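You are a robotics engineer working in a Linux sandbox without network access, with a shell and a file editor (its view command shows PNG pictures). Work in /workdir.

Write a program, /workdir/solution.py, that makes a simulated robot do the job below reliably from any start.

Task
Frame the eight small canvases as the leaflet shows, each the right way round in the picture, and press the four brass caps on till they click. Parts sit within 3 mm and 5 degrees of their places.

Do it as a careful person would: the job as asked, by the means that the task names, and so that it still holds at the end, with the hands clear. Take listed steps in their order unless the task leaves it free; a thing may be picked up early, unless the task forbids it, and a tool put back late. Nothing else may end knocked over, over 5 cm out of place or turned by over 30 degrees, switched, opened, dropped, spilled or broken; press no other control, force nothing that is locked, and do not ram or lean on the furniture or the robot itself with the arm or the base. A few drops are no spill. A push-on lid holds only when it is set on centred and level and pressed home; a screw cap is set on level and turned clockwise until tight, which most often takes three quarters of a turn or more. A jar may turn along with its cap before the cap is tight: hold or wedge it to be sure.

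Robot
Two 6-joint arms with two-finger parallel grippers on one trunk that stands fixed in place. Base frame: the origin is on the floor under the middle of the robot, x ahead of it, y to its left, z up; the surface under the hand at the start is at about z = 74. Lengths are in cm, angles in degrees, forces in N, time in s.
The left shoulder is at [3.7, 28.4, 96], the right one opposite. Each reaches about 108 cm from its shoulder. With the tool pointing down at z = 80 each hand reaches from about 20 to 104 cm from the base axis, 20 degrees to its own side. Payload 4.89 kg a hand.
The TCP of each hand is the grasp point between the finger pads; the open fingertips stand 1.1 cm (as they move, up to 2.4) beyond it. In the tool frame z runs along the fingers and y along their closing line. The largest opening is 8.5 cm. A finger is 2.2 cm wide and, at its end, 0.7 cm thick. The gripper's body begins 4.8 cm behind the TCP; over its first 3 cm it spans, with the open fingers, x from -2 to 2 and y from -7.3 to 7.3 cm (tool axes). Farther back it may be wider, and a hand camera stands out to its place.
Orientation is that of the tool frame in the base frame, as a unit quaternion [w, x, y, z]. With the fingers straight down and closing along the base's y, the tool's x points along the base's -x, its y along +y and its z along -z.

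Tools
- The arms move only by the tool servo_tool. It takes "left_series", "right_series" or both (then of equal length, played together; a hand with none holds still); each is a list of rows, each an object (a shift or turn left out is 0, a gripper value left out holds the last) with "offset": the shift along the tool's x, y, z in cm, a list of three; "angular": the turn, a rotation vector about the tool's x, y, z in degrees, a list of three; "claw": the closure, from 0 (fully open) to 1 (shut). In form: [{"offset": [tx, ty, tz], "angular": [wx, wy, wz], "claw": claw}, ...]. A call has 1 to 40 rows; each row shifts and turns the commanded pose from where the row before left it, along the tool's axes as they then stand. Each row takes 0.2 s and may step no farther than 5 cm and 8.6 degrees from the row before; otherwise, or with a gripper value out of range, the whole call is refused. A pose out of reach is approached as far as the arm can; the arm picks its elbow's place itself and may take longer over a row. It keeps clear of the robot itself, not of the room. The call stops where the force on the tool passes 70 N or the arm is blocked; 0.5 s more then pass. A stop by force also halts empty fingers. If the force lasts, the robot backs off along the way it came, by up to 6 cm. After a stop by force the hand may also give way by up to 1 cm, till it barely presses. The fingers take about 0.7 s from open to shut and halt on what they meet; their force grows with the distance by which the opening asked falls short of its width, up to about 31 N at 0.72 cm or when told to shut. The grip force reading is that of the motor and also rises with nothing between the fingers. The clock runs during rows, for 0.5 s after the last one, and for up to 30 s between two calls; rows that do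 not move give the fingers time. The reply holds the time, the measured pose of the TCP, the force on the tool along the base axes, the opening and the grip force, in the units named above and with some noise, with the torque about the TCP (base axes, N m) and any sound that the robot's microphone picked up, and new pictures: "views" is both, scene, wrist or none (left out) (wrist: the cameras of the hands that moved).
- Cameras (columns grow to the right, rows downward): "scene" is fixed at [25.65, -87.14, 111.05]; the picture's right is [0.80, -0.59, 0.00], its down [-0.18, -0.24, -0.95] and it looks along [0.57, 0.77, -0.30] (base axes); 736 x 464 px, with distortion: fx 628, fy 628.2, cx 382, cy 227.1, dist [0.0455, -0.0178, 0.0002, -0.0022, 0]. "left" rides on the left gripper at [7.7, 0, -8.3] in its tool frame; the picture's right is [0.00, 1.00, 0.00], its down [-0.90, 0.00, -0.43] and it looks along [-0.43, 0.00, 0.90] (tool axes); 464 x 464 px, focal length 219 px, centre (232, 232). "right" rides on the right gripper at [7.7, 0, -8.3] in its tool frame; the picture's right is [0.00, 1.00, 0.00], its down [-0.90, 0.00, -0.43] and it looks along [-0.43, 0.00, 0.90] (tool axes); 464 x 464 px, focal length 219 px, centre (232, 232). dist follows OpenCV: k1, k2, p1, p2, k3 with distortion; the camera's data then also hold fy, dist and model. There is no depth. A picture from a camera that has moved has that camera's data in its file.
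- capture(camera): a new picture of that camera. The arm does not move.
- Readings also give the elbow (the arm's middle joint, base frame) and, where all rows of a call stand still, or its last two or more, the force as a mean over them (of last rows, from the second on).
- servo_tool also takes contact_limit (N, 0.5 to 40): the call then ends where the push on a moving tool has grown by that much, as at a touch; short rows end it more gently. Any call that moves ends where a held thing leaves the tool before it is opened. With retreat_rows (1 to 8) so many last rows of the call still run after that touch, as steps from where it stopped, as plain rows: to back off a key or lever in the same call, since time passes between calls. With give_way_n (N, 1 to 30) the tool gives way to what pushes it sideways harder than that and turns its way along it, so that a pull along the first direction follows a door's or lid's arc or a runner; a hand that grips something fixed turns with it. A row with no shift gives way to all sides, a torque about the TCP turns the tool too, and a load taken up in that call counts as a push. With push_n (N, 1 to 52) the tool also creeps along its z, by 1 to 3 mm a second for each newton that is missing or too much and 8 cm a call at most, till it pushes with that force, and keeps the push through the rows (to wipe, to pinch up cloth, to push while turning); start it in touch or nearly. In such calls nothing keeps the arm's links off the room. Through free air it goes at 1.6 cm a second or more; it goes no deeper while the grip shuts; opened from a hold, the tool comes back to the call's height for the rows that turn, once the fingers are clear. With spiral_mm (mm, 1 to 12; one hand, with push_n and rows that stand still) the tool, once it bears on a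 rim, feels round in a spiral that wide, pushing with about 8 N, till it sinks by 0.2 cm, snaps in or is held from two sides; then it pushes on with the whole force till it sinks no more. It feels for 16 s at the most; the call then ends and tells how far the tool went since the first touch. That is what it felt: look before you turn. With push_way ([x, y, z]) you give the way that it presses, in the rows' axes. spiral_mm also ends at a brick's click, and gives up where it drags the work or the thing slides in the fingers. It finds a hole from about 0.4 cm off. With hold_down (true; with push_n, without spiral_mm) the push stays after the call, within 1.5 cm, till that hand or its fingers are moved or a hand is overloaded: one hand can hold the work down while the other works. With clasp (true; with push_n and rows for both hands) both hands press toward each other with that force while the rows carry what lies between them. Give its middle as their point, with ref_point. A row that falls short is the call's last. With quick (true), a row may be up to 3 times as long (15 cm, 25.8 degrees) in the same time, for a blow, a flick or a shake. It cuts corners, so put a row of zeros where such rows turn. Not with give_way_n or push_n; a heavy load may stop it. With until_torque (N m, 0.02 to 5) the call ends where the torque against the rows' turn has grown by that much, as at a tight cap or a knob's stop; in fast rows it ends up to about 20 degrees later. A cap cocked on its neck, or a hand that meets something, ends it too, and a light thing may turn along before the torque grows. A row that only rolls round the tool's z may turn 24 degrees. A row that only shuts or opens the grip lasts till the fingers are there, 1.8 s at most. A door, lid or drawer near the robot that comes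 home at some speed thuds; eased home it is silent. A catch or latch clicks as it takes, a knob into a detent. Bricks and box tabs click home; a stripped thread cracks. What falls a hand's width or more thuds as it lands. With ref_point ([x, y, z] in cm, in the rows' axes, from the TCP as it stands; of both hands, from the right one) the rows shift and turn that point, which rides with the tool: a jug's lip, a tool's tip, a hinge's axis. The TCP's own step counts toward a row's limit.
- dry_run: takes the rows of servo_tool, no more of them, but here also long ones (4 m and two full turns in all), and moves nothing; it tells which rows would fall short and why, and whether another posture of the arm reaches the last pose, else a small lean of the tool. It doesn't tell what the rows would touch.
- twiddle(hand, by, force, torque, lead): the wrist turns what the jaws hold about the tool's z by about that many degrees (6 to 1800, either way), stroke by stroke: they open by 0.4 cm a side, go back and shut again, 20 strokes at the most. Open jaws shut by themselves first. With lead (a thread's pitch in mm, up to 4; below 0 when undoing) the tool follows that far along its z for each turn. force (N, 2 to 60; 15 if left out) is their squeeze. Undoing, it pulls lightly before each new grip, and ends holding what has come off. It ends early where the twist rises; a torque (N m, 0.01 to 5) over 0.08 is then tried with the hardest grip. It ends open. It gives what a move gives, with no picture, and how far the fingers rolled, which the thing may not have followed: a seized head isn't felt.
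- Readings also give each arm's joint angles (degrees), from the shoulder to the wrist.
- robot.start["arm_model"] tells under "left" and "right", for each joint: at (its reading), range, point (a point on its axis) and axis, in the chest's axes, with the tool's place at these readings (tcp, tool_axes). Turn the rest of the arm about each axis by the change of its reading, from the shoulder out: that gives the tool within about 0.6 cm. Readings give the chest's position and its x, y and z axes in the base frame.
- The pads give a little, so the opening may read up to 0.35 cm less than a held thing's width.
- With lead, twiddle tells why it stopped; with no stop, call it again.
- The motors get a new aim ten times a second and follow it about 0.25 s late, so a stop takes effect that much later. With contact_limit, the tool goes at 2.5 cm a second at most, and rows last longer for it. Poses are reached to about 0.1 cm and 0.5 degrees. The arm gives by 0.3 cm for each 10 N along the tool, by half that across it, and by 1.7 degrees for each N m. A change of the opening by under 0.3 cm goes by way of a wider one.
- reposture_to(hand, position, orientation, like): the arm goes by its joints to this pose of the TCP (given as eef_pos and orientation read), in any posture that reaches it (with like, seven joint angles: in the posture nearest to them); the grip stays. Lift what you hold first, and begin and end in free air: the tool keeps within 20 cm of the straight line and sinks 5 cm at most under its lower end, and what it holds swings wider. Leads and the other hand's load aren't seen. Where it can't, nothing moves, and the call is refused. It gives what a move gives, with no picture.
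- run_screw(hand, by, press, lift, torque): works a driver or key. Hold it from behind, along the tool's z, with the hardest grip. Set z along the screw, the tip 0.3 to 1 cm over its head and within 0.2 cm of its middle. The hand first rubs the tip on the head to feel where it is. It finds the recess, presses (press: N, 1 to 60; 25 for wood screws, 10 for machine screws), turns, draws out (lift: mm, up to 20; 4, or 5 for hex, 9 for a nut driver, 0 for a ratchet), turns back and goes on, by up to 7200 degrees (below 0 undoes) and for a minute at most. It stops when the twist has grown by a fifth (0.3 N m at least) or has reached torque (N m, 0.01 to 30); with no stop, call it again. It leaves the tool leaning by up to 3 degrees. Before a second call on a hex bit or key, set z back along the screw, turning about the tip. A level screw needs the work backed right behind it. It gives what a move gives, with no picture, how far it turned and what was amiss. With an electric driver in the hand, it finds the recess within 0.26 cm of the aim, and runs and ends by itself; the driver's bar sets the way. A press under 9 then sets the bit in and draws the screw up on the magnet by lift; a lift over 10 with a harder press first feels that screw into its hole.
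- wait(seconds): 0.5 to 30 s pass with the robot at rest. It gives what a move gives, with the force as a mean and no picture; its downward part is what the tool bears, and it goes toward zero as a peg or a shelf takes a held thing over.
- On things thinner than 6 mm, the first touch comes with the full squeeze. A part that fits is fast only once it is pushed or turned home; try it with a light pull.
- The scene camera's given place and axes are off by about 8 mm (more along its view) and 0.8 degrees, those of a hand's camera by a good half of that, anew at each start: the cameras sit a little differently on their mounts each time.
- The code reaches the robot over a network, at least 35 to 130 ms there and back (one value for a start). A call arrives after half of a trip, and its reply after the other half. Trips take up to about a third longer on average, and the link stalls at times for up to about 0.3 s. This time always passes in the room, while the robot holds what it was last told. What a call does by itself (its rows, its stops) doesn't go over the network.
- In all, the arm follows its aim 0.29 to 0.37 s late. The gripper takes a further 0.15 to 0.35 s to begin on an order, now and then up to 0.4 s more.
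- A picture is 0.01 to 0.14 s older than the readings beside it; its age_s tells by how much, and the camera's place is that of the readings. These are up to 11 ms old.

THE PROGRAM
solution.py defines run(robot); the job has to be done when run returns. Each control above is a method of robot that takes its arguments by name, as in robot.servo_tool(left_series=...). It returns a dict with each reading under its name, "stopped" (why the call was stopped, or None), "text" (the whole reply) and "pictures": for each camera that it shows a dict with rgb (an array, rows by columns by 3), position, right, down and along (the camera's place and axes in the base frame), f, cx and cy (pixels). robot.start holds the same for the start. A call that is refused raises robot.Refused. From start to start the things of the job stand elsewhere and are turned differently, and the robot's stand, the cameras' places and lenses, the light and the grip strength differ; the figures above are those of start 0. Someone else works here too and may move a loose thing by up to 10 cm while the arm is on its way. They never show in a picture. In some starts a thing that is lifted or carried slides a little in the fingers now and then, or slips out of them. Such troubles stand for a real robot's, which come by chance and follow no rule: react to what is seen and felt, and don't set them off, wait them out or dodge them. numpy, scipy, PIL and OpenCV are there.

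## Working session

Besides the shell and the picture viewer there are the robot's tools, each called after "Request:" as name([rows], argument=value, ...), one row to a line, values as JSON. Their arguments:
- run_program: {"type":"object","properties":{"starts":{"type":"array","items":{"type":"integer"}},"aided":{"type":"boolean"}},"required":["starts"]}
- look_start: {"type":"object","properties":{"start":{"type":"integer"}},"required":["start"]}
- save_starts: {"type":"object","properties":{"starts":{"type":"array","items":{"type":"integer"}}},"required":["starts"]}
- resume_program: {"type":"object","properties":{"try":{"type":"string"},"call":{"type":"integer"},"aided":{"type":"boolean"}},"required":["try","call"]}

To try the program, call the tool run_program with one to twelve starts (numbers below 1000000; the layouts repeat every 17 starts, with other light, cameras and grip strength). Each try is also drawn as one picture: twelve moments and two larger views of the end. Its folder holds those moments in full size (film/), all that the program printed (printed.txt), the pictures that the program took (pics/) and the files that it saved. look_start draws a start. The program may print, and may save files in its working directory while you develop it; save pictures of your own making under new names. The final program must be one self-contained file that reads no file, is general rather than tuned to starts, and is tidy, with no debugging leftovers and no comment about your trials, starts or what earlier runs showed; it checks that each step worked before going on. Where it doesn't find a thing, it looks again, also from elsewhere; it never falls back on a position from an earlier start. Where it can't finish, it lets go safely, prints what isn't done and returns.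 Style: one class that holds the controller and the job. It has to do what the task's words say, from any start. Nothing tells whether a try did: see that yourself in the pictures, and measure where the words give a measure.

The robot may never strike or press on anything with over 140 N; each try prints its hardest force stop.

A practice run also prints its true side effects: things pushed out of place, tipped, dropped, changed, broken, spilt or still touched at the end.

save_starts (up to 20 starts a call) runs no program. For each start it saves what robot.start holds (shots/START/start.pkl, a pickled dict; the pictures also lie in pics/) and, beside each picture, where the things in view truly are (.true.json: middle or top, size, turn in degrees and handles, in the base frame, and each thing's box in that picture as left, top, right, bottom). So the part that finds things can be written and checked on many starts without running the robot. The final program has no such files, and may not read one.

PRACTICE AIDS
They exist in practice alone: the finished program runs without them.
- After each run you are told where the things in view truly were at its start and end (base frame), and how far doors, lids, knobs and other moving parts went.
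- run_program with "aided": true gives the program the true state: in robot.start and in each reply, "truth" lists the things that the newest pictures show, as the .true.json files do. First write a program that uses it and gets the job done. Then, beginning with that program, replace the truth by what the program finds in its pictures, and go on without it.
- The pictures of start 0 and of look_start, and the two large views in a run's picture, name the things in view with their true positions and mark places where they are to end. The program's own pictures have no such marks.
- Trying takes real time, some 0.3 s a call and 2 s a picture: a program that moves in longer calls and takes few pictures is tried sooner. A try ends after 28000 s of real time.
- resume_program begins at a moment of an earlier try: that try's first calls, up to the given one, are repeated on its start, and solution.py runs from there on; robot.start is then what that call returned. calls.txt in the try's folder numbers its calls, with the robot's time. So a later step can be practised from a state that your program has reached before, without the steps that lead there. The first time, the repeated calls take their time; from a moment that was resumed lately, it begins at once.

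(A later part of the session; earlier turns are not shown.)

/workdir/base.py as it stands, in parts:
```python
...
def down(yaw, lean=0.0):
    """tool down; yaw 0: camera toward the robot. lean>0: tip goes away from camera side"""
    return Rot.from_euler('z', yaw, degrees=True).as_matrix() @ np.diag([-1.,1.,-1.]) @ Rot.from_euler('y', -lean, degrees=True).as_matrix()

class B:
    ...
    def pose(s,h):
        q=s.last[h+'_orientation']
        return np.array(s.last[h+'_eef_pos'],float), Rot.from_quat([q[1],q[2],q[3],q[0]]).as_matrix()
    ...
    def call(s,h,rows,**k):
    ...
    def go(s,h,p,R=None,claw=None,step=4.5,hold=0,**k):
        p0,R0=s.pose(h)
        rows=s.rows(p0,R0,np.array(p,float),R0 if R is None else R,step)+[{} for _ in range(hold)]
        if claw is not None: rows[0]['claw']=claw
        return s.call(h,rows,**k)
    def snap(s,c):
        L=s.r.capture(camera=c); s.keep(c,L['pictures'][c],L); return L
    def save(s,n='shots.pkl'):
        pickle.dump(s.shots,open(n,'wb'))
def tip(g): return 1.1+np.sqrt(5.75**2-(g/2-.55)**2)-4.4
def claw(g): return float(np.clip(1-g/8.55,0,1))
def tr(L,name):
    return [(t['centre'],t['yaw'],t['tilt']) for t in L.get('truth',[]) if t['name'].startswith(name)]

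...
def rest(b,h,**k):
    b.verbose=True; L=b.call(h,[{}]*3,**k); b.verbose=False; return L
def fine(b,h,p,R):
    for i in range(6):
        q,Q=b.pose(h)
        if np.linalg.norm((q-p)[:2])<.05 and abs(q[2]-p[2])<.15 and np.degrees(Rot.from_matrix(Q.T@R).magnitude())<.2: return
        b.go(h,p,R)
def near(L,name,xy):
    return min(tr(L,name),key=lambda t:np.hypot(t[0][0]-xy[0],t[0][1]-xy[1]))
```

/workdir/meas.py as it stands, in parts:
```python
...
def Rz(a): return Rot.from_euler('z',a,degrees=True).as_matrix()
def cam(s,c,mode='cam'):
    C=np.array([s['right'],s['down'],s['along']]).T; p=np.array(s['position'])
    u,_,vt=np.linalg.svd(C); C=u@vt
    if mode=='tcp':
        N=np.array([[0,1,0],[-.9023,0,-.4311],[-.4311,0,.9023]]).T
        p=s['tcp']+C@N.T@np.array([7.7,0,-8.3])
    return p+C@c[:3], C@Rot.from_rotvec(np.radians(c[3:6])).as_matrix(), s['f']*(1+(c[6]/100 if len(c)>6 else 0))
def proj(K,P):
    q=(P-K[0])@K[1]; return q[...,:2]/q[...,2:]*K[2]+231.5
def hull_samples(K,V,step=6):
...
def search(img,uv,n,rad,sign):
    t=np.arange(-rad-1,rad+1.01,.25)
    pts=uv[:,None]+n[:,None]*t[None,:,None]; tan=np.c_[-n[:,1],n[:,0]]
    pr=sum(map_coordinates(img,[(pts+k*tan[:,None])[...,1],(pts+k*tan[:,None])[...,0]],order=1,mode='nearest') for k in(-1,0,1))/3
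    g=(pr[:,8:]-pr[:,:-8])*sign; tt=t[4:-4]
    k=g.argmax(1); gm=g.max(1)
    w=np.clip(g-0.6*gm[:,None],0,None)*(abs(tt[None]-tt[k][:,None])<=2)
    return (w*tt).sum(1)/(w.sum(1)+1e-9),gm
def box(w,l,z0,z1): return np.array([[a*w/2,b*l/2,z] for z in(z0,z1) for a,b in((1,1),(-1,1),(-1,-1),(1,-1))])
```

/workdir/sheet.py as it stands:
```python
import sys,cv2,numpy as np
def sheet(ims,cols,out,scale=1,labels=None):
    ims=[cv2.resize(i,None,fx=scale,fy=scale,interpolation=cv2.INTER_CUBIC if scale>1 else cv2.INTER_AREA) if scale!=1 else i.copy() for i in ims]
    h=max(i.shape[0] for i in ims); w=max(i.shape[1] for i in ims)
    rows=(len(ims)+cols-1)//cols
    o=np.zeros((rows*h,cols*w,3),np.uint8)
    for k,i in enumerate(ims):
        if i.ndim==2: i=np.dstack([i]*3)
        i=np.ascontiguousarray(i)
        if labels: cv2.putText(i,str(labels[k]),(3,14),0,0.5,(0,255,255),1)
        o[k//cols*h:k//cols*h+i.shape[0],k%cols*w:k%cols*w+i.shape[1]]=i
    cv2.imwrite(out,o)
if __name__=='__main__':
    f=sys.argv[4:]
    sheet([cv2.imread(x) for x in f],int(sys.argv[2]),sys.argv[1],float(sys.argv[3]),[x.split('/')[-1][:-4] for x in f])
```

Request:
run_program(starts=[0], aided=true)

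```text
start 0: the program ran to its end; ended at 143 s after 107 calls; force stops 0; side effects: none; picture: runs/005_start0/film.png
truly, at the start (base frame, cm): backing board middle [81.3, -1.7, 76.2], turned -88.0 degrees; blue mini canvas middle [76.7, 50.5, 74.8], turned -102.0 degrees; yellow mini canvas middle [70.0, 21.1, 74.8], turned -154.0 degrees; orange mini canvas middle [92.0, 33.7, 74.8], turned 83.0 degrees; purple mini canvas middle [82.1, 18.7, 74.8], turned 86.0 degrees; teal mini canvas middle [93.6, 23.0, 74.8], turned -74.0 degrees; green mini canvas middle [66.3, 50.7, 74.8], turned -116.0 degrees; brown mini canvas middle [77.9, 41.0, 74.8], turned -63.0 degrees; red mini canvas middle [81.2, 30.7, 74.8], turned -99.0 degrees; long frame rail middle [82.0, -22.1, 75.2], turned 2.0 degrees; long frame rail middle [80.8, -28.0, 75.2], turned -1.0 degrees; short frame rail middle [77.5, -35.0, 75.2], turned -5.0 degrees; short frame rail middle [73.4, -46.7, 75.2], turned -141.0 degrees; corner cap middle [92.7, -31.9, 74.8], turned -74.0 degrees; corner cap middle [88.1, -42.2, 74.8], turned -53.0 degrees; corner cap middle [109.0, -34.3, 74.8], turned 73.0 degrees
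truly, at the end (base frame, cm): backing board middle [73.2, -2.0, 76.2], turned -88.0 degrees; blue mini canvas middle [76.7, 50.5, 74.8], turned -102.0 degrees; yellow mini canvas middle [70.0, 21.1, 74.8], turned -154.0 degrees; orange mini canvas middle [92.0, 33.7, 74.8], turned 83.0 degrees; purple mini canvas middle [68.5, 7.4, 75.9], turned 91.0 degrees; teal mini canvas middle [93.6, 23.0, 74.8], turned -74.0 degrees; green mini canvas middle [66.3, 50.7, 74.8], turned -116.0 degrees; brown mini canvas middle [77.9, 41.0, 74.8], turned -63.0 degrees; red mini canvas middle [81.2, 30.7, 74.8], turned -99.0 degrees; long frame rail middle [82.0, -22.1, 75.2], turned 2.0 degrees; long frame rail middle [80.8, -28.0, 75.2], turned -1.0 degrees; short frame rail middle [77.5, -35.0, 75.2], turned -5.0 degrees; short frame rail middle [73.4, -46.7, 75.2], turned -141.0 degrees; corner cap middle [92.7, -31.9, 74.8], turned -74.0 degrees; corner cap middle [88.1, -42.2, 74.8], turned -53.0 degrees; corner cap middle [109.0, -34.3, 74.8], turned 73.0 degrees
 on the tool changed 
70s [76.67 8.11 78.7] F[0.2 -0.1 0.6] T[-0.01 -0.07 0.0] gap5.09 g30.8
[([76.6, 8.1, 76.8], 92.0, 0)] [([81.2, -1.6, 76.2], -88.0, 0)]
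73s [76.63 8.12 80.02] F[0.2 -0.1 -0.2] T[-0.01 0.02 0.0] gap5.09 g31.1
off [-0.45, 0, 0] [76.10065252  7.8054851   0.        ]
81s [76.11 7.77 78.67] F[0.2 -0.1 0.8] T[-0.02 -0.03 -0.01] gap5.09 g30.3 stopped in row 6 (left hand): the force on the tool changed 
82s [76.1 7.77 78.67] F[0.2 -0.1 0.9] T[0.01 0.0 -0.03] gap5.09 g30.8
[([76.0, 7.8, 76.8], 92.0, 0)] [([81.2, -1.6, 76.2], -88.0, 0)]
85s [76.11 7.77 80.15] F[-0.1 0.1 -0.2] T[0.01 0.02 -0.01] gap5.09 g30.6
off [0, -0.45, 0] [76.55065252  7.3554851   0.        ]
93s [76.56 7.39 78.69] F[0.1 0.1 0.5] T[0.01 0.0 -0.02] gap5.09 g31.0 stopped in row 7 (left hand): the force on the tool changed 
94s [76.56 7.39 78.69] F[-0.2 -0.3 0.8] T[0.02 0.0 0.01] gap5.09 g30.6
[([76.5, 7.4, 76.8], 92.0, 0)] [([81.2, -1.6, 76.2], -88.0, 0)]
97s [76.55 7.39 80.01] F[0.1 -0.1 -0.0] T[0.01 0.02 0.0] gap5.09 g30.4
off [0, 0, 0] [76.55065252  7.8054851   0.        ]
103s [76.54 7.87 77.78] F[0.6 0.3 0.5] T[-0.04 -0.07 0.03] gap5.09 g30.6 stopped in row 11 (left hand): the force on the tool changed
105s [76.54 7.87 77.78] F[-0.0 0.0 0.5] T[0.01 -0.03 0.02] gap5.09 g30.6
[([76.5, 7.9, 75.9], 92.0, 0)] [([81.2, -1.6, 76.2], -88.0, 0)]
107s [76.56 7.87 79.17] F[0.0 0.0 -0.2] T[0.02 0.02 -0.01] gap5.09 g30.9
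110s [76.56 7.83 77.79] F[0.9 0.1 0.9] T[-0.01 0.0 0.01] gap5.09 g30.5 stopped in row 11 (left hand): the force on the tool changed
113s [76.6 7.81 77.78] F[0.1 0.9 1.4] T[-0.07 -0.05 -0.01] gap5.09 g30.4 stopped in row 10 (left hand): the force on the tool changed
114s [76.6 7.81 77.79] F[-0.0 0.1 0.4] T[0.01 -0.05 0.0] gap5.09 g30.7
[([76.5, 7.8, 75.9], 92.0, 0)]
117s [76.59 7.81 78.24] F[0.0 0.0 -0.1] T[-0.02 -0.01 0.0] gap5.09 g30.4
[([76.5, 7.8, 76.4], 92.0, 0)] [([81.2, -1.6, 76.2], -88.0, 0)]
120s [76.59 7.81 78.24] F[-0.0 -0.1 0.1] T[0.01 0.04 0.02] gap5.62 g0.1
drag
130s [76.69 1.41 77.59] F[1.6 2.2 0.2] T[-0.07 0.27 0.19] gap3.36 g30.8
132s [74.84 1.37 77.55] F[3.2 -0.5 0.6] T[0.31 -0.17 0.04] gap3.36 g30.4
134s [72.75 1.26 77.56] F[-0.5 1.2 -0.7] T[-0.11 -0.15 -0.02] gap3.36 g31.1
136s [70.74 1.19 77.54] F[2.7 0.6 0.0] T[0.03 -0.26 0.2] gap3.36 g31.0
137s [68.6 1.07 77.55] F[0.2 0.7 -1.1] T[0.1 -0.15 0.15] gap3.36 g30.6
138s [68.59 1.06 77.55] F[0.3 0.2 -1.5] T[-0.12 -0.13 0.0] gap3.36 g30.6
[([73.2, -2.0, 76.2], -88.0, 0)]
[([73.2, -2.0, 76.2], -88.0, 0)]
```

```bash
cd /workdir; D=$(ls -d runs/* | tail -1); head -48 $D/printed.txt | cut -c1-200
```

```text
[82.1, 18.7, 74.8] 86.0
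[82.1, 18.7, 74.8] 86.0
12s [82.2 18.52 76.69] F[-0.1 0.0 0.0] T[-0.02 -0.01 0.01] gap5.09 g30.3
[([82.1, 18.5, 74.8], 87.0, 0)]
15s [82.11 18.73 82.02] F[0.0 0.0 -0.1] T[0.02 0.02 -0.01] gap5.09 g30.5
[([82.0, 18.7, 80.1], 87.0, 0)]
off [0, 0, 0] [76.55065252  7.8054851   0.        ]
24s [76.59 7.83 77.8] F[1.2 -0.5 0.0] T[-0.06 0.08 -0.03] gap5.09 g30.7 stopped in row 10 (left hand): the force on the tool changed
26s [76.58 7.84 77.81] F[2.1 -1.2 -0.1] T[-0.06 0.0 -0.07] gap5.09 g30.6
[([76.5, 7.8, 75.9], 92.0, 0)] [([81.3, -1.7, 76.2], -88.0, 0)]
29s [76.55 7.85 79.21] F[0.2 0.1 -0.4] T[0.0 -0.04 0.01] gap5.09 g30.8
off [0.15, 0, 0] [76.70065252  7.8054851   0.        ]
33s [76.68 7.76 77.78] F[-0.4 0.1 1.5] T[0.0 0.02 0.0] gap5.09 g30.4 stopped in row 11 (left hand): the force on the tool changed
35s [76.68 7.76 77.78] F[0.2 0.1 0.2] T[0.0 -0.02 -0.01] gap5.09 g30.7
[([76.6, 7.7, 75.9], 93.0, 0)] [([81.3, -1.7, 76.2], -88.0, 0)]
37s [76.68 7.76 79.35] F[0.0 -0.0 -0.2] T[0.02 -0.06 0.01] gap5.09 g30.7
off [0, 0.15, 0] [76.55065252  7.9554851   0.        ]
46s [76.58 7.82 77.8] F[0.4 0.0 1.9] T[-0.04 -0.05 -0.05] gap5.09 g30.6 stopped in row 10 (left hand): the force on the tool changed
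47s [76.57 7.83 77.8] F[2.2 -1.5 0.3] T[-0.04 -0.1 -0.04] gap5.09 g30.7
[([76.5, 7.8, 75.9], 92.0, 0)] [([81.3, -1.7, 76.2], -88.0, 0)]
50s [76.49 7.9 79.3] F[-0.1 0.1 -0.3] T[0.0 0.02 0.01] gap5.09 g30.2
off [0.3, 0, 0] [76.85065252  7.8054851   0.        ]
57s [76.96 7.8 78.69] F[-0.9 -0.5 0.7] T[0.01 0.01 0.0] gap5.09 g30.8 stopped in row 5 (left hand): the force on the tool changed 
59s [76.96 7.8 78.69] F[0.1 -0.1 0.2] T[0.01 0.01 -0.01] gap5.09 g30.5
[([76.9, 7.8, 76.8], 92.0, 0)] [([81.2, -1.6, 76.2], -88.0, 0)]
61s [76.93 7.7 80.12] F[0.1 -0.0 -0.2] T[0.02 0.01 0.02] gap5.09 g30.3
off [0, 0.3, 0] [76.55065252  8.1054851   0.        ]
69s [76.69 8.11 78.7] F[0.9 -0.4 0.8] T[-0.01 -0.04 0.02] gap5.09 g30.4 stopped in row 7 (left hand): the force on the tool changed 
70s [76.67 8.11 78.7] F[0.2 -0.1 0.6] T[-0.01 -0.07 0.0] gap5.09 g30.8
[([76.6, 8.1, 76.8], 92.0, 0)] [([81.2, -1.6, 76.2], -88.0, 0)]
73s [76.63 8.12 80.02] F[0.2 -0.1 -0.2] T[-0.01 0.02 0.0] gap5.09 g31.1
off [-0.45, 0, 0] [76.10065252  7.8054851   0.        ]
81s [76.11 7.77 78.67] F[0.2 -0.1 0.8] T[-0.02 -0.03 -0.01] gap5.09 g30.3 stopped in row 6 (left hand): the force on the tool changed 
82s [76.1 7.77 78.67] F[0.2 -0.1 0.9] T[0.01 0.0 -0.03] gap5.09 g30.8
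[([76.0, 7.8, 76.8], 92.0, 0)] [([81.2, -1.6, 76.2], -88.0, 0)]
85s [76.11 7.77 80.15] F[-0.1 0.1 -0.2] T[0.01 0.02 -0.01] gap5.09 g30.6
off [0, -0.45, 0] [76.55065252  7.3554851   0.        ]
93s [76.56 7.39 78.69] F[0.1 0.1 0.5] T[0.01 0.0 -0.02] gap5.09 g31.0 stopped in row 7 (left hand): the force on the tool changed 
94s [76.56 7.39 78.69] F[-0.2 -0.3 0.8] T[0.02 0.0 0.01] gap5.09 g30.6
[([76.5, 7.4, 76.8], 92.0, 0)] [([81.2, -1.6, 76.2], -88.0, 0)]
97s [76.55 7.39 80.01] F[0.1 -0.1 -0.0] T[0.01 0.02 0.0] gap5.09 g30.4
off [0, 0, 0] [76.55065252  7.8054851   0.        ]
103s [76.54 7.87 77.78] F[0.6 0.3 0.5] T[-0.04 -0.07 0.03] gap5.09 g30.6 stopped in row 11 (left hand): the force on the tool changed
105s [76.54 7.87 77.78] F[-0.0 0.0 0.5] T[0.01 -0.03 0.02] gap5.09 g30.6
[([76.5, 7.9, 75.9], 92.0, 0)] [([81.2, -1.6, 76.2], -88.0, 0)]
107s [76.56 7.87 79.17] F[0.0 0.0 -0.2] T[0.02 0.02 -0.01] gap5.09 g30.9
110s [76.56 7.83 77.79] F[0.9 0.1 0.9] T[-0.01 0.0 0.01] gap5.09 g30.5 stopped in row 11 (left hand): the force on the tool changed
113s [76.6 7.81 77.78] F[0.1 0.9 1.4] T[-0.07 -0.05 -0.01] gap5.09 g30.4 stopped in row 10 (left hand): the force on the tool changed
```

```bash
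cd /workdir; cat > m2.py <<'EOF'
from meas import *
import sys
S=pickle.load(open('runs/005_start0/shots.pkl','rb'))[-1:]
c=np.array([-0.338,0.419,0.472,-0.382,0.702,0.493,0.063])
def solids(x):
    X,Y,yaw,z=x; tb,px,py,w,l,h,cc=1,6.4,8.9,3.2,5.7,1,.3
    o=[box(30.9,23.1,0,tb)]
    for i in range(4):
        for j in range(2):
            o.append(np.r_[box(w,l,tb,tb+h-cc),box(w-2*cc,l-2*cc,tb+h,tb+h)[:4]]+[(i-1.5)*px,(j-.5)*py,0])
    return [v@Rz(yaw).T+[X,Y,z] for v in o]
x=np.array([73.2,-2,-88,74.2]); s=S[0]; K=cam(s,c); im=s['rgb'][...,0].astype(float)
for rad in (6,3,2):
    obs=[]
    for k,V in enumerate(solids(x)):
        sm=hull_samples(K,V)
        if not sm: continue
        I=np.array([a[0] for a in sm]);J=np.array([a[1] for a in sm]);T=np.array([a[2] for a in sm])[:,None];N=np.array([a[3] for a in sm])
        uv=proj(K,V[I]*(1-T)+V[J]*T); ok=(uv>5).all(1)&(uv[:,0]<458)&(uv[:,1]<250)
        if not ok.any(): continue
        I,J,T,N,uv=I[ok],J[ok],T[ok],N[ok],uv[ok]
        d,g=search(im,uv,N,rad,1 if k==0 else -1); ok=g>15
        obs.append((k,I[ok],J[ok],T[ok],N[ok],(uv+N*d[:,None])[ok]))
    def res(x):
        so=solids(x); return np.concatenate([((proj(K,so[k][I]*(1-T)+so[k][J]*T)-m)*N).sum(1) for k,I,J,T,N,m in obs])
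    x=least_squares(res,x,loss='cauchy',f_scale=.5).x; print(x,np.median(abs(res(x))))
EOF
python3 m2.py; tail -2 runs/005_start0/calls.txt
```

```text
[ 73.23   -1.954 -88.125  74.092] 0.22651749829981843
[ 73.23   -1.953 -88.124  74.096] 0.21867126708336976
[ 73.231  -1.955 -88.127  74.1  ] 0.20333728009253246
106 140.8 s servo_tool
107 142.5 s servo_tool
```

```bash
cd /workdir; cat > solution.py <<'EOF'
import sys; sys.path.insert(0,'/workdir')
from base import *
def run(robot):
    b=B(robot); h='right'
    b.go('left',[66,35,100],down(0))
    C=np.array([73.22,-1.97,0]); Y=-88.13
    z=74.5+tip(2)
    def pick(name,xy,z,g,yaw0=None):
        b.go(h,[xy[0],xy[1],88],down(0),claw=claw(g),hold=2,views='wrist')
        c,yaw,_=near(b.last,name,xy); print(name,c,yaw)
        yaw=(yaw+90)%180-90 if yaw0 is None else yaw0
        R=down(yaw); P=np.array([c[0],c[1],0])
        b.go(h,P+[0,0,81],R); fine(b,h,P+[0,0,80],R); L=b.snap(h); print(near(L,name,xy))
        b.go(h,P+[0,0,z],R,step=.5,contact_limit=5)
        b.call(h,[{'claw':1}]); rest(b,h,views='wrist'); print(near(b.last,name,xy))
        b.go(h,P+[0,0,85],R); rest(b,h,views='wrist'); print(near(b.last,name,xy))
    def place(name,S,yaw,offs):
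        b.go(h,S+[0,0,85],down(yaw))
        for k,(off,dy) in enumerate(offs):
            print('off',off,dy,S+off)
            fine(b,h,S+off+[0,0,z+5.0],down(yaw+dy))
            if k==0: rest(b,h,views='wrist')
            b.call(h,[{'offset':[0,0,.2]}]*24,contact_limit=6); rest(b,h,views='wrist'); print(near(b.last,name,S),tr(b.last,'back'))
            if k<len(offs)-1: b.call(h,[{'offset':[0,0,-.5]}]*int((z+5-b.pose(h)[0][2])*2+1))
        b.call(h,[{'claw':claw(2.6)}]); b.call(h,[{'offset':[0,0,-2]}]*4); rest(b,h,views='wrist'); print(near(b.last,name,S))
    O=[0,0,0]
    pick('long',(82,-22),z,3.6)
    place('long',C+Rz(Y)@[0,10.55,0],Y+180,[(O,0),([.15,0,0],0),([0,.15,0],0),([-.25,0,0],0),(O,.7),(O,0)])
    pick('long',(81,-28),z,3.6)
    place('long',C+Rz(Y)@[0,-10.55,0],Y+180,[(O,0)])
    pick('short',(77.5,-35),z,3.6)
    place('short',C+Rz(Y)@[14.45,0,0],Y+90,[(O,0)])
    b.save()
EOF
```

```text
(no output)
```

Request:
resume_program(try="005_start0", call=107, aided=true)

```text
start 0: the program ran to its end; ended at 294 s after 109 calls; force stops 0; side effects: none; picture: runs/006_start0/film.png
truly, at the start (base frame, cm): backing board middle [81.3, -1.7, 76.2], turned -88.0 degrees; blue mini canvas middle [76.7, 50.5, 74.8], turned -102.0 degrees; yellow mini canvas middle [70.0, 21.1, 74.8], turned -154.0 degrees; orange mini canvas middle [92.0, 33.7, 74.8], turned 83.0 degrees; purple mini canvas middle [82.1, 18.7, 74.8], turned 86.0 degrees; teal mini canvas middle [93.6, 23.0, 74.8], turned -74.0 degrees; green mini canvas middle [66.3, 50.7, 74.8], turned -116.0 degrees; brown mini canvas middle [77.9, 41.0, 74.8], turned -63.0 degrees; red mini canvas middle [81.2, 30.7, 74.8], turned -99.0 degrees; long frame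 rail middle [82.0, -22.1, 75.2], turned 2.0 degrees; long frame rail middle [80.8, -28.0, 75.2], turned -1.0 degrees; short frame rail middle [77.5, -35.0, 75.2], turned -5.0 degrees; short frame rail middle [73.4, -46.7, 75.2], turned -141.0 degrees; corner cap middle [92.7, -31.9, 74.8], turned -74.0 degrees; corner cap middle [88.1, -42.2, 74.8], turned -53.0 degrees; corner cap middle [109.0, -34.3, 74.8], turned 73.0 degrees
truly, at the end (base frame, cm): backing board middle [73.3, -1.9, 76.2], turned -88.0 degrees; blue mini canvas middle [76.7, 50.5, 74.8], turned -102.0 degrees; yellow mini canvas middle [70.0, 21.1, 74.8], turned -154.0 degrees; orange mini canvas middle [92.0, 33.7, 74.8], turned 83.0 degrees; purple mini canvas middle [68.5, 7.5, 75.9], turned 92.0 degrees; teal mini canvas middle [93.6, 23.0, 74.8], turned -74.0 degrees; green mini canvas middle [66.3, 50.7, 74.8], turned -116.0 degrees; brown mini canvas middle [77.9, 41.0, 74.8], turned -63.0 degrees; red mini canvas middle [81.2, 30.7, 74.8], turned -99.0 degrees; long frame rail middle [83.8, -1.5, 76.3], turned 92.0 degrees; long frame rail middle [85.5, -24.0, 75.2], turned -4.0 degrees; short frame rail middle [73.5, -16.4, 78.4], turned 2.0 degrees; short frame rail middle [73.4, -46.7, 75.2], turned -141.0 degrees; corner cap middle [92.7, -31.9, 74.8], turned -74.0 degrees; corner cap middle [88.1, -42.2, 74.8], turned -53.0 degrees; corner cap middle [109.0, -34.3, 74.8], turned 73.0 degrees
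0, 0] 0 [83.51438148 -1.62573385  0.        ]
192s [83.56 -1.63 81.22] F[-0.5 0.0 0.4] T[0.05 -0.02 0.01] gap1.98 g31.0 stopped in row 8 (right hand): the force on the tool changed
193s [83.55 -1.62 81.22] F[0.4 -0.1 0.4] T[-0.24 -0.01 0.0] gap1.98 g30.7
([83.6, -1.5, 79.6], 92.0, 0) [([73.3, -2.0, 76.2], -88.0, 0)]
off [0, 0, 0] 0.7 [83.76438148 -1.62573385  0.        ]
202s [83.75 -1.73 80.93] F[0.3 -0.9 -2.6] T[0.03 0.01 -0.01] gap1.98 g31.2 stopped in row 8 (right hand): the force on the tool changed
204s [83.77 -1.67 81.0] F[0.2 -1.9 -1.3] T[0.02 -0.06 0.03] gap1.98 g30.4
([83.8, -1.5, 79.4], 93.0, 1) [([73.3, -1.9, 76.2], -88.0, 0)]
off [0, 0, 0] 0 [83.76438148 -1.62573385  0.        ]
211s [83.75 -1.63 77.91] F[0.0 0.8 1.0] T[-0.25 -0.05 0.05] gap1.98 g30.7 stopped in row 23 (right hand): the force on the tool change
213s [83.75 -1.63 77.93] F[0.7 0.5 0.8] T[-0.2 -0.01 0.07] gap1.98 g30.6
([83.8, -1.5, 76.3], 92.0, 0) [([73.3, -1.9, 76.2], -88.0, 0)]
217s [83.85 -1.67 85.91] F[0.1 -0.1 0.1] T[0.04 -0.01 -0.03] gap2.59 g0.0
([83.8, -1.5, 76.3], 92.0, 0)
long [80.8, -28.0, 75.2] -1.0
([85.5, -24.0, 75.2], -4.0, 0)
233s [80.75 -27.97 76.89] F[0.0 -0.1 -0.1] T[0.03 -0.03 0.02] gap0.0 g23.3
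([85.5, -24.0, 75.2], -4.0, 0)
235s [80.81 -28.13 85.06] F[0.1 0.0 -0.0] T[-0.03 0.03 0.01] gap0.0 g23.4
([85.5, -24.0, 75.2], -4.0, 0)
off [0, 0, 0] 0 [62.67561852 -2.31426615  0.        ]
245s [62.62 -2.24 81.86] F[-0.1 0.2 0.0] T[0.02 0.01 0.03] gap0.0 g23.8
252s [62.66 -2.28 77.47] F[-1.3 -0.9 5.4] T[-0.02 0.03 0.02] gap0.0 g21.1
([83.8, -1.5, 76.3], 92.0, 0) [([73.3, -1.9, 76.2], -88.0, 0)]
257s [62.74 -2.18 85.22] F[0.0 -0.0 0.1] T[0.02 -0.01 0.02] gap2.61 g0.0
([83.8, -1.5, 76.3], 92.0, 0)
short [77.5, -35.0, 75.2] -5.0
([77.5, -35.0, 75.2], -5.0, 0)
272s [77.61 -35.0 76.86] F[-0.2 -0.1 0.5] T[0.02 -0.04 0.01] gap2.02 g30.6
([77.5, -35.0, 75.2], -5.0, 0)
275s [77.64 -34.99 84.97] F[0.2 -0.0 -0.8] T[0.02 -0.01 0.0] gap2.02 g30.9
([77.5, -35.0, 83.3], -5.0, 0)
off [0, 0, 0] 0 [ 73.69153042 -16.41230449   0.        ]
284s [73.69 -16.34 81.85] F[0.0 -0.2 -0.9] T[0.02 -0.02 -0.02] gap2.02 g30.7
287s [73.65 -16.45 80.04] F[-0.5 0.7 0.2] T[0.01 -0.07 -0.01] gap2.02 g30.9 stopped in row 13 (right hand): the force on the tool change
288s [73.65 -16.45 80.07] F[0.1 0.0 0.6] T[0.01 -0.15 -0.02] gap2.02 g31.2
([73.5, -16.4, 78.4], 2.0, 0) [([73.3, -1.9, 76.2], -88.0, 0)]
294s [73.5 -16.52 88.01] F[0.2 -0.2 -0.3] T[-0.04 0.0 0.01] gap2.61 g0.1
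([73.5, -16.4, 78.4], 2.0, 0)
```

```bash
cd /workdir; D=$(ls -d runs/* | tail -1); echo $D; head -30 $D/printed.txt | cut -c1-200
```

```text
runs/006_start0
long [82.0, -22.1, 75.2] 2.0
([82.0, -22.1, 75.2], 2.0, 0)
158s [81.9 -22.03 76.82] F[-0.2 0.1 0.5] T[0.01 -0.1 -0.03] gap1.98 g30.7
([82.0, -22.0, 75.2], 2.0, 0)
160s [81.93 -21.97 84.9] F[0.1 0.1 -0.9] T[0.0 0.0 0.01] gap1.98 g30.9
([82.1, -22.0, 83.3], 2.0, 0)
off [0, 0, 0] 0 [83.76438148 -1.62573385  0.        ]
166s [83.79 -1.59 81.98] F[-0.1 0.1 -1.0] T[0.0 0.03 0.0] gap1.98 g30.9
169s [83.82 -1.66 81.11] F[0.1 -0.9 -1.1] T[-0.03 0.0 0.0] gap1.98 g30.3 stopped in row 8 (right hand): the force on the tool changed
170s [83.81 -1.66 81.14] F[-0.2 -0.1 -1.0] T[0.03 0.01 -0.03] gap1.98 g30.8
([83.8, -1.5, 79.5], 92.0, 0) [([73.3, -2.0, 76.2], -88.0, 0)]
off [0.15, 0, 0] 0 [83.91438148 -1.62573385  0.        ]
176s [83.91 -1.64 81.13] F[0.2 -1.1 1.6] T[-0.03 0.0 0.02] gap1.98 g30.8 stopped in row 7 (right hand): the force on the tool changed
178s [83.91 -1.64 81.13] F[0.1 -0.9 -0.0] T[0.02 0.04 0.06] gap1.98 g31.3
([83.9, -1.5, 79.5], 92.0, 0) [([73.3, -2.0, 76.2], -88.0, 0)]
off [0, 0.15, 0] 0 [83.76438148 -1.47573385  0.        ]
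182s [83.73 -1.5 81.22] F[0.2 0.3 -0.2] T[0.0 -0.02 -0.03] gap1.98 g30.8 stopped in row 7 (right hand): the force on the tool changed
183s [83.73 -1.5 81.22] F[-0.2 -0.0 0.0] T[0.11 0.0 0.02] gap1.98 g31.0
([83.7, -1.4, 79.6], 92.0, 0) [([73.3, -2.0, 76.2], -88.0, 0)]
off [-0.25, 0, 0] 0 [83.51438148 -1.62573385  0.        ]
192s [83.56 -1.63 81.22] F[-0.5 0.0 0.4] T[0.05 -0.02 0.01] gap1.98 g31.0 stopped in row 8 (right hand): the force on the tool changed
193s [83.55 -1.62 81.22] F[0.4 -0.1 0.4] T[-0.24 -0.01 0.0] gap1.98 g30.7
([83.6, -1.5, 79.6], 92.0, 0) [([73.3, -2.0, 76.2], -88.0, 0)]
off [0, 0, 0] 0.7 [83.76438148 -1.62573385  0.        ]
202s [83.75 -1.73 80.93] F[0.3 -0.9 -2.6] T[0.03 0.01 -0.01] gap1.98 g31.2 stopped in row 8 (right hand): the force on the tool changed
204s [83.77 -1.67 81.0] F[0.2 -1.9 -1.3] T[0.02 -0.06 0.03] gap1.98 g30.4
([83.8, -1.5, 79.4], 93.0, 1) [([73.3, -1.9, 76.2], -88.0, 0)]
off [0, 0, 0] 0 [83.76438148 -1.62573385  0.        ]
211s [83.75 -1.63 77.91] F[0.0 0.8 1.0] T[-0.25 -0.05 0.05] gap1.98 g30.7 stopped in row 23 (right hand): the force on the tool change
213s [83.75 -1.63 77.93] F[0.7 0.5 0.8] T[-0.2 -0.01 0.07] gap1.98 g30.6
```

```bash
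cd /workdir; grep -E " 21[5-9]\.[0-9] s" runs/006_start0/calls.txt; cat > solution.py <<'EOF'
import sys; sys.path.insert(0,'/workdir')
from base import *
def run(robot):
    b=B(robot); h='right'
    C=np.array([73.28,-1.93,0]); Y=-88.13
    z=74.5+tip(2)
    def pick(name,xy,z,g,yaw0=None,off=0):
        b.go(h,[xy[0],xy[1],88],down(0),claw=claw(g),hold=2,views='wrist')
        c,yaw,_=near(b.last,name,xy)
        for i in range(3):
            print(name,c,yaw)
            yaw=(yaw+90)%180-90 if yaw0 is None else yaw0
            R=down(yaw); P=np.array([c[0],c[1],0])+R[:,0]*off
            b.go(h,P+[0,0,81],R); fine(b,h,P+[0,0,79.5],R); L=b.snap(h)
            c2,yaw,_=near(L,name,xy)
            if np.linalg.norm(np.subtract(c,c2))<.2: break
            c=c2
        b.go(h,P+[0,0,z],R,step=.5,contact_limit=5)
        b.call(h,[{'claw':1}]); rest(b,h,views='wrist'); print(near(b.last,name,xy))
        b.go(h,P+[0,0,85],R); rest(b,h,views='wrist'); print(near(b.last,name,xy))
        p,R=b.pose(h); return R.T@(np.array(near(b.last,name,xy)[0])-p)*[1,0,0]
    def place(name,S,yaw,offs,inh):
        R=down(yaw); T=S-R@inh
        b.go(h,T+[0,0,85],R)
        for k,(off,dy) in enumerate(offs):
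            print('off',off,dy,T+off)
            fine(b,h,T+off+[0,0,z+5.0],down(yaw+dy))
            if k==0: rest(b,h,views='wrist')
            b.call(h,[{'offset':[0,0,.2]}]*24,contact_limit=20); rest(b,h,views='wrist'); print(near(b.last,name,S),tr(b.last,'back'))
            if k<len(offs)-1: b.call(h,[{'offset':[0,0,-.5]}]*int((z+5-b.pose(h)[0][2])*2+1))
        b.call(h,[{'claw':claw(2.6)}]); b.call(h,[{'offset':[0,0,-2]}]*4); rest(b,h,views='wrist'); print(near(b.last,name,S))
    O=[0,0,0]
    i=pick('long',(81,-28),z,3.6,off=4)
    place('long',C+Rz(Y)@[0,-10.55,0],Y+180,[(O,0),([0,.15,0],0),([0,-.15,0],0),(O,0)],i)
    i=pick('short',(77.5,-35),z,3.6,off=1.5)
    place('short',C+Rz(Y)@[14.45,0,0],Y+90,[(O,0)],i)
    zc=74.3+tip(1.7)
    i=pick('corner',(88,-42),zc,3.4,yaw0=0)
    T=C+Rz(Y)@[14.45,10.55,0]-down(0)@i
    b.go(h,T+[0,0,85],down(0))
    for off in ([.3,0,0],[0,.2,0],[0,0,0]):
        print(off)
        fine(b,h,T+off+[0,0,zc+5],down(0)); rest(b,h,views='wrist')
        b.call(h,[{'offset':[0,0,.1]}]*24,contact_limit=4); rest(b,h,views='wrist'); print(near(b.last,'corner',T),tr(b.last,'back'))
    b.verbose=True
    for k in range(14): b.call(h,[{'offset':[0,0,.1]},{},{}])
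    rest(b,h,views='wrist'); print(near(b.last,'corner',T))
    b.call(h,[{'claw':claw(2.6)}]); b.call(h,[{'offset':[0,0,-2]}]*3); rest(b,h,views='wrist');print(near(b.last,'corner',T))
    b.save()
EOF
```

```text
161 215.5 s servo_tool
162 216.9 s servo_tool
```

Request:
resume_program(try="006_start0", call=162, aided=true)

```text
start 0: the program ran to its end; ended at 408 s after 140 calls; force stops 0; side effects: none; picture: runs/007_start0/film.png
truly, at the start (base frame, cm): backing board middle [81.3, -1.7, 76.2], turned -88.0 degrees; blue mini canvas middle [76.7, 50.5, 74.8], turned -102.0 degrees; yellow mini canvas middle [70.0, 21.1, 74.8], turned -154.0 degrees; orange mini canvas middle [92.0, 33.7, 74.8], turned 83.0 degrees; purple mini canvas middle [82.1, 18.7, 74.8], turned 86.0 degrees; teal mini canvas middle [93.6, 23.0, 74.8], turned -74.0 degrees; green mini canvas middle [66.3, 50.7, 74.8], turned -116.0 degrees; brown mini canvas middle [77.9, 41.0, 74.8], turned -63.0 degrees; red mini canvas middle [81.2, 30.7, 74.8], turned -99.0 degrees; long frame rail middle [82.0, -22.1, 75.2], turned 2.0 degrees; long frame rail middle [80.8, -28.0, 75.2], turned -1.0 degrees; short frame rail middle [77.5, -35.0, 75.2], turned -5.0 degrees; short frame rail middle [73.4, -46.7, 75.2], turned -141.0 degrees; corner cap middle [92.7, -31.9, 74.8], turned -74.0 degrees; corner cap middle [88.1, -42.2, 74.8], turned -53.0 degrees; corner cap middle [109.0, -34.3, 74.8], turned 73.0 degrees
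truly, at the end (base frame, cm): backing board middle [73.2, -1.8, 76.2], turned -88.0 degrees; blue mini canvas middle [76.7, 50.5, 74.8], turned -102.0 degrees; yellow mini canvas middle [70.0, 21.1, 74.8], turned -154.0 degrees; orange mini canvas middle [92.0, 33.7, 74.8], turned 83.0 degrees; purple mini canvas middle [68.5, 7.6, 75.9], turned 92.0 degrees; teal mini canvas middle [93.6, 23.0, 74.8], turned -74.0 degrees; green mini canvas middle [66.3, 50.7, 74.8], turned -116.0 degrees; brown mini canvas middle [77.9, 41.0, 74.8], turned -63.0 degrees; red mini canvas middle [81.2, 30.7, 74.8], turned -99.0 degrees; long frame rail middle [83.8, -1.4, 76.3], turned 92.0 degrees; long frame rail middle [62.7, -2.3, 76.3], turned 92.0 degrees; short frame rail middle [73.7, -16.8, 77.3], turned 2.0 degrees; short frame rail middle [73.4, -46.7, 75.2], turned -141.0 degrees; corner cap middle [92.7, -31.9, 74.8], turned -74.0 degrees; corner cap middle [84.6, -16.6, 79.2], turned -43.0 degrees; corner cap middle [109.0, -34.3, 74.8], turned 73.0 degrees
88.1, -42.0, 74.8], -52.0, 0)
350s [88.17 -42.5 84.98] F[-0.0 0.1 -0.4] T[-0.03 -0.02 0.02] gap1.67 g30.8
([88.1, -42.5, 83.0], -52.0, 1)
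[0.3, 0, 0]
359s [84.65 -16.07 81.95] F[4.5 0.7 28.0] T[0.1 0.01 0.0] gap1.67 g30.5
361s [84.7 -16.12 81.96] F[-1.8 0.8 4.8] T[0.01 0.08 -0.01] gap1.67 g30.4 stopped in row 4 (right hand): the force on the tool changed
362s [84.7 -16.12 81.96] F[-0.2 0.2 3.2] T[-0.02 -0.02 0.02] gap1.67 g30.5
([84.7, -16.1, 80.4], -48.0, 1) [([73.2, -1.8, 76.2], -88.0, 0)]
[0, 0.2, 0]
369s [84.4 -15.81 81.93] F[4.0 -1.1 21.5] T[-0.01 -0.11 0.01] gap1.65 g30.9
371s [84.4 -15.8 81.95] F[0.3 0.1 2.0] T[-0.03 0.0 0.06] gap1.65 g30.9 stopped in row 4 (right hand): the force on the tool changed
372s [84.4 -15.8 81.95] F[-0.1 0.0 0.9] T[0.01 0.01 -0.01] gap1.65 g30.7
([84.4, -15.8, 80.4], -48.0, 1) [([73.2, -1.8, 76.2], -88.0, 0)]
[0, 0, 0]
379s [84.43 -16.06 81.96] F[4.2 -0.8 22.0] T[-0.03 -0.08 -0.02] gap1.65 g30.2
381s [84.41 -16.05 81.98] F[-1.3 0.3 1.6] T[0.02 0.0 -0.02] gap1.65 g31.0 stopped in row 4 (right hand): the force on the tool changed
382s [84.42 -16.05 81.98] F[-0.4 0.0 0.5] T[0.0 0.01 -0.01] gap1.65 g30.9
([84.4, -16.1, 80.4], -48.0, 1) [([73.2, -1.8, 76.2], -88.0, 0)]
383s [84.42 -16.05 81.97] F[-0.2 -0.2 2.2] T[-0.03 0.04 0.02] gap1.65 g31.1
385s [84.42 -16.05 81.97] F[-0.6 -0.0 5.8] T[0.0 0.03 -0.02] gap1.65 g30.8
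386s [84.43 -16.04 81.97] F[-1.0 -0.0 6.4] T[0.01 0.05 0.04] gap1.65 g30.4
387s [84.46 -16.04 81.97] F[-2.9 0.4 8.6] T[0.03 0.06 -0.01] gap1.65 g30.8
389s [84.46 -16.03 81.96] F[-1.9 -0.2 10.4] T[-0.04 0.1 0.0] gap1.65 g30.6
390s [84.46 -16.03 81.96] F[-2.2 -0.4 12.5] T[-0.03 0.12 -0.01] gap1.65 g30.7
391s [84.46 -16.03 81.96] F[-3.0 -0.7 14.3] T[-0.02 0.12 0.0] gap1.65 g31.0
393s [84.47 -16.03 81.96] F[-3.4 -1.0 16.2] T[-0.01 0.13 0.0] gap1.65 g30.0
394s [84.47 -16.03 81.96] F[-4.1 -1.5 17.9] T[-0.06 0.19 -0.05] gap1.65 g30.7
396s [84.47 -16.03 81.96] F[-4.3 -1.0 19.6] T[-0.06 0.2 -0.01] gap1.65 g30.7
397s [84.47 -16.03 81.96] F[-4.4 -1.3 21.8] T[-0.04 0.2 -0.01] gap1.65 g30.5
398s [84.47 -16.04 81.96] F[-3.1 0.6 23.1] T[0.05 0.19 -0.01] gap1.65 g30.9
400s [84.47 -16.04 81.96] F[-4.0 0.5 24.9] T[-0.01 0.2 -0.05] gap1.65 g31.1
401s [84.48 -16.03 81.96] F[-6.1 -1.2 26.7] T[-0.07 0.26 -0.02] gap1.65 g30.8
402s [84.48 -16.02 81.96] F[-6.1 -1.6 26.9] T[-0.06 0.2 -0.03] gap1.65 g31.2
([84.5, -16.0, 80.4], -47.0, 1)
408s [84.37 -16.05 86.57] F[0.1 -0.3 0.1] T[0.0 -0.02 -0.01] gap2.58 g0.0
([84.6, -16.6, 79.2], -43.0, 5)
```

```bash
cd /workdir; D=$(ls -d runs/* | tail -1); echo $D; head -42 $D/printed.txt | cut -c1-130; ls $D/pics/*.png | wc -l
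```

```text
runs/007_start0
long [80.8, -28.0, 75.2] -1.0
long [85.5, -24.0, 75.2] -4.0
238s [81.46 -23.86 76.99] F[0.0 -0.1 0.3] T[0.01 -0.06 0.01] gap1.99 g31.2
([85.5, -24.1, 75.2], -4.0, 0)
240s [81.48 -23.8 84.92] F[-0.3 0.1 -0.8] T[0.0 0.03 -0.01] gap1.99 g30.6
([85.5, -24.1, 83.1], -4.0, 1)
off [0, 0, 0] 0 [62.86752417 -6.31434826  0.        ]
250s [62.84 -6.33 81.91] F[-0.0 0.0 -0.8] T[-0.04 0.0 0.0] gap1.99 g31.2
256s [62.91 -6.25 78.11] F[-0.2 0.0 1.7] T[0.02 -0.02 0.0] gap1.99 g30.7 stopped in row 24 (right hand): the force on the tool cha
257s [62.91 -6.25 78.11] F[-0.0 0.2 0.3] T[0.02 -0.02 0.03] gap1.99 g30.7
([62.8, -2.2, 76.3], 92.0, 0) [([73.3, -1.9, 76.2], -88.0, 0)]
off [0, 0.15, 0] 0 [62.86752417 -6.16434826  0.        ]
268s [62.85 -6.24 78.09] F[-1.1 0.4 1.5] T[-0.12 -0.06 0.1] gap1.99 g30.8 stopped in row 24 (right hand): the force on the tool ch
269s [62.83 -6.23 78.09] F[1.4 -0.8 0.1] T[-0.08 -0.08 0.1] gap1.99 g31.1
([62.7, -2.2, 76.3], 92.0, 0) [([73.3, -1.9, 76.2], -88.0, 0)]
off [0, -0.15, 0] 0 [62.86752417 -6.46434826  0.        ]
276s [63.04 -6.4 81.38] F[-0.4 0.1 1.2] T[0.05 0.02 -0.01] gap1.99 g30.4 stopped in row 9 (right hand): the force on the tool chan
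277s [62.91 -6.44 81.37] F[-0.2 0.1 0.3] T[-0.02 -0.02 0.0] gap1.99 g30.6
([62.7, -2.4, 79.6], 92.0, 0) [([73.2, -1.8, 76.2], -88.0, 0)]
off [0, 0, 0] 0 [62.86752417 -6.31434826  0.        ]
290s [62.81 -6.32 78.09] F[-0.6 1.8 1.3] T[-0.14 0.06 -0.01] gap1.99 g30.4 stopped in row 24 (right hand): the force on the tool c
291s [62.81 -6.32 78.09] F[0.1 0.6 0.4] T[-0.03 0.01 0.0] gap1.99 g31.0
([62.7, -2.3, 76.3], 92.0, 0) [([73.2, -1.8, 76.2], -88.0, 0)]
296s [62.86 -6.37 86.12] F[-0.1 0.0 0.0] T[0.0 -0.01 0.02] gap2.57 g0.0
([62.7, -2.3, 76.3], 92.0, 0)
short [77.5, -35.0, 75.2] -5.0
311s [76.08 -34.78 76.94] F[-0.3 -0.1 0.1] T[-0.02 0.05 -0.02] gap2.0 g30.5
([77.5, -34.9, 75.2], -5.0, 0)
314s [75.84 -34.73 85.04] F[0.0 0.1 -0.8] T[0.02 0.02 0.0] gap2.0 g30.6
([77.3, -34.9, 83.3], -5.0, 0)
off [0, 0, 0] 0 [ 72.27972328 -16.42035789   0.        ]
323s [72.25 -16.45 81.99] F[0.1 -0.1 -0.5] T[0.01 0.03 0.0] gap2.0 g30.7
328s [72.31 -16.46 78.96] F[1.0 1.1 1.1] T[-0.02 -0.03 -0.02] gap2.0 g30.9 stopped in row 21 (right hand): the force on the tool c
329s [72.31 -16.44 78.99] F[1.6 -0.9 0.7] T[-0.02 -0.29 -0.01] gap2.0 g31.1
([73.7, -16.4, 77.4], 1.0, 5) [([73.2, -1.8, 76.2], -88.0, 0)]
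333s [72.24 -16.54 86.84] F[0.0 -0.1 -0.0] T[0.01 -0.02 0.01] gap2.61 g0.0
([73.7, -16.4, 77.4], 1.0, 6)
corner [88.1, -42.2, 74.8] -53.0
348s [88.11 -42.02 76.73] F[-0.1 -0.1 0.3] T[0.03 -0.02 0.0] gap1.67 g30.7
([88.1, -42.0, 74.8], -52.0, 0)
350s [88.17 -42.5 84.98] F[-0.0 0.1 -0.4] T[-0.03 -0.02 0.02] gap1.67 g30.8
([88.1, -42.5, 83.0], -52.0, 1)
31
```

```bash
cd /workdir; python3 -c "
import pickle
S=pickle.load(open('runs/007_start0/shots.pkl','rb'))
from sheet import sheet
k=[2,4,5,6,8,15,16,17,18,20,22,23]
sheet([S[i]['rgb'][...,::-1] for i in k],4,'v/a.png',1,[(i,S[i]['tcp'][2].item()) for i in k])
"
```

```text
(no output)
```

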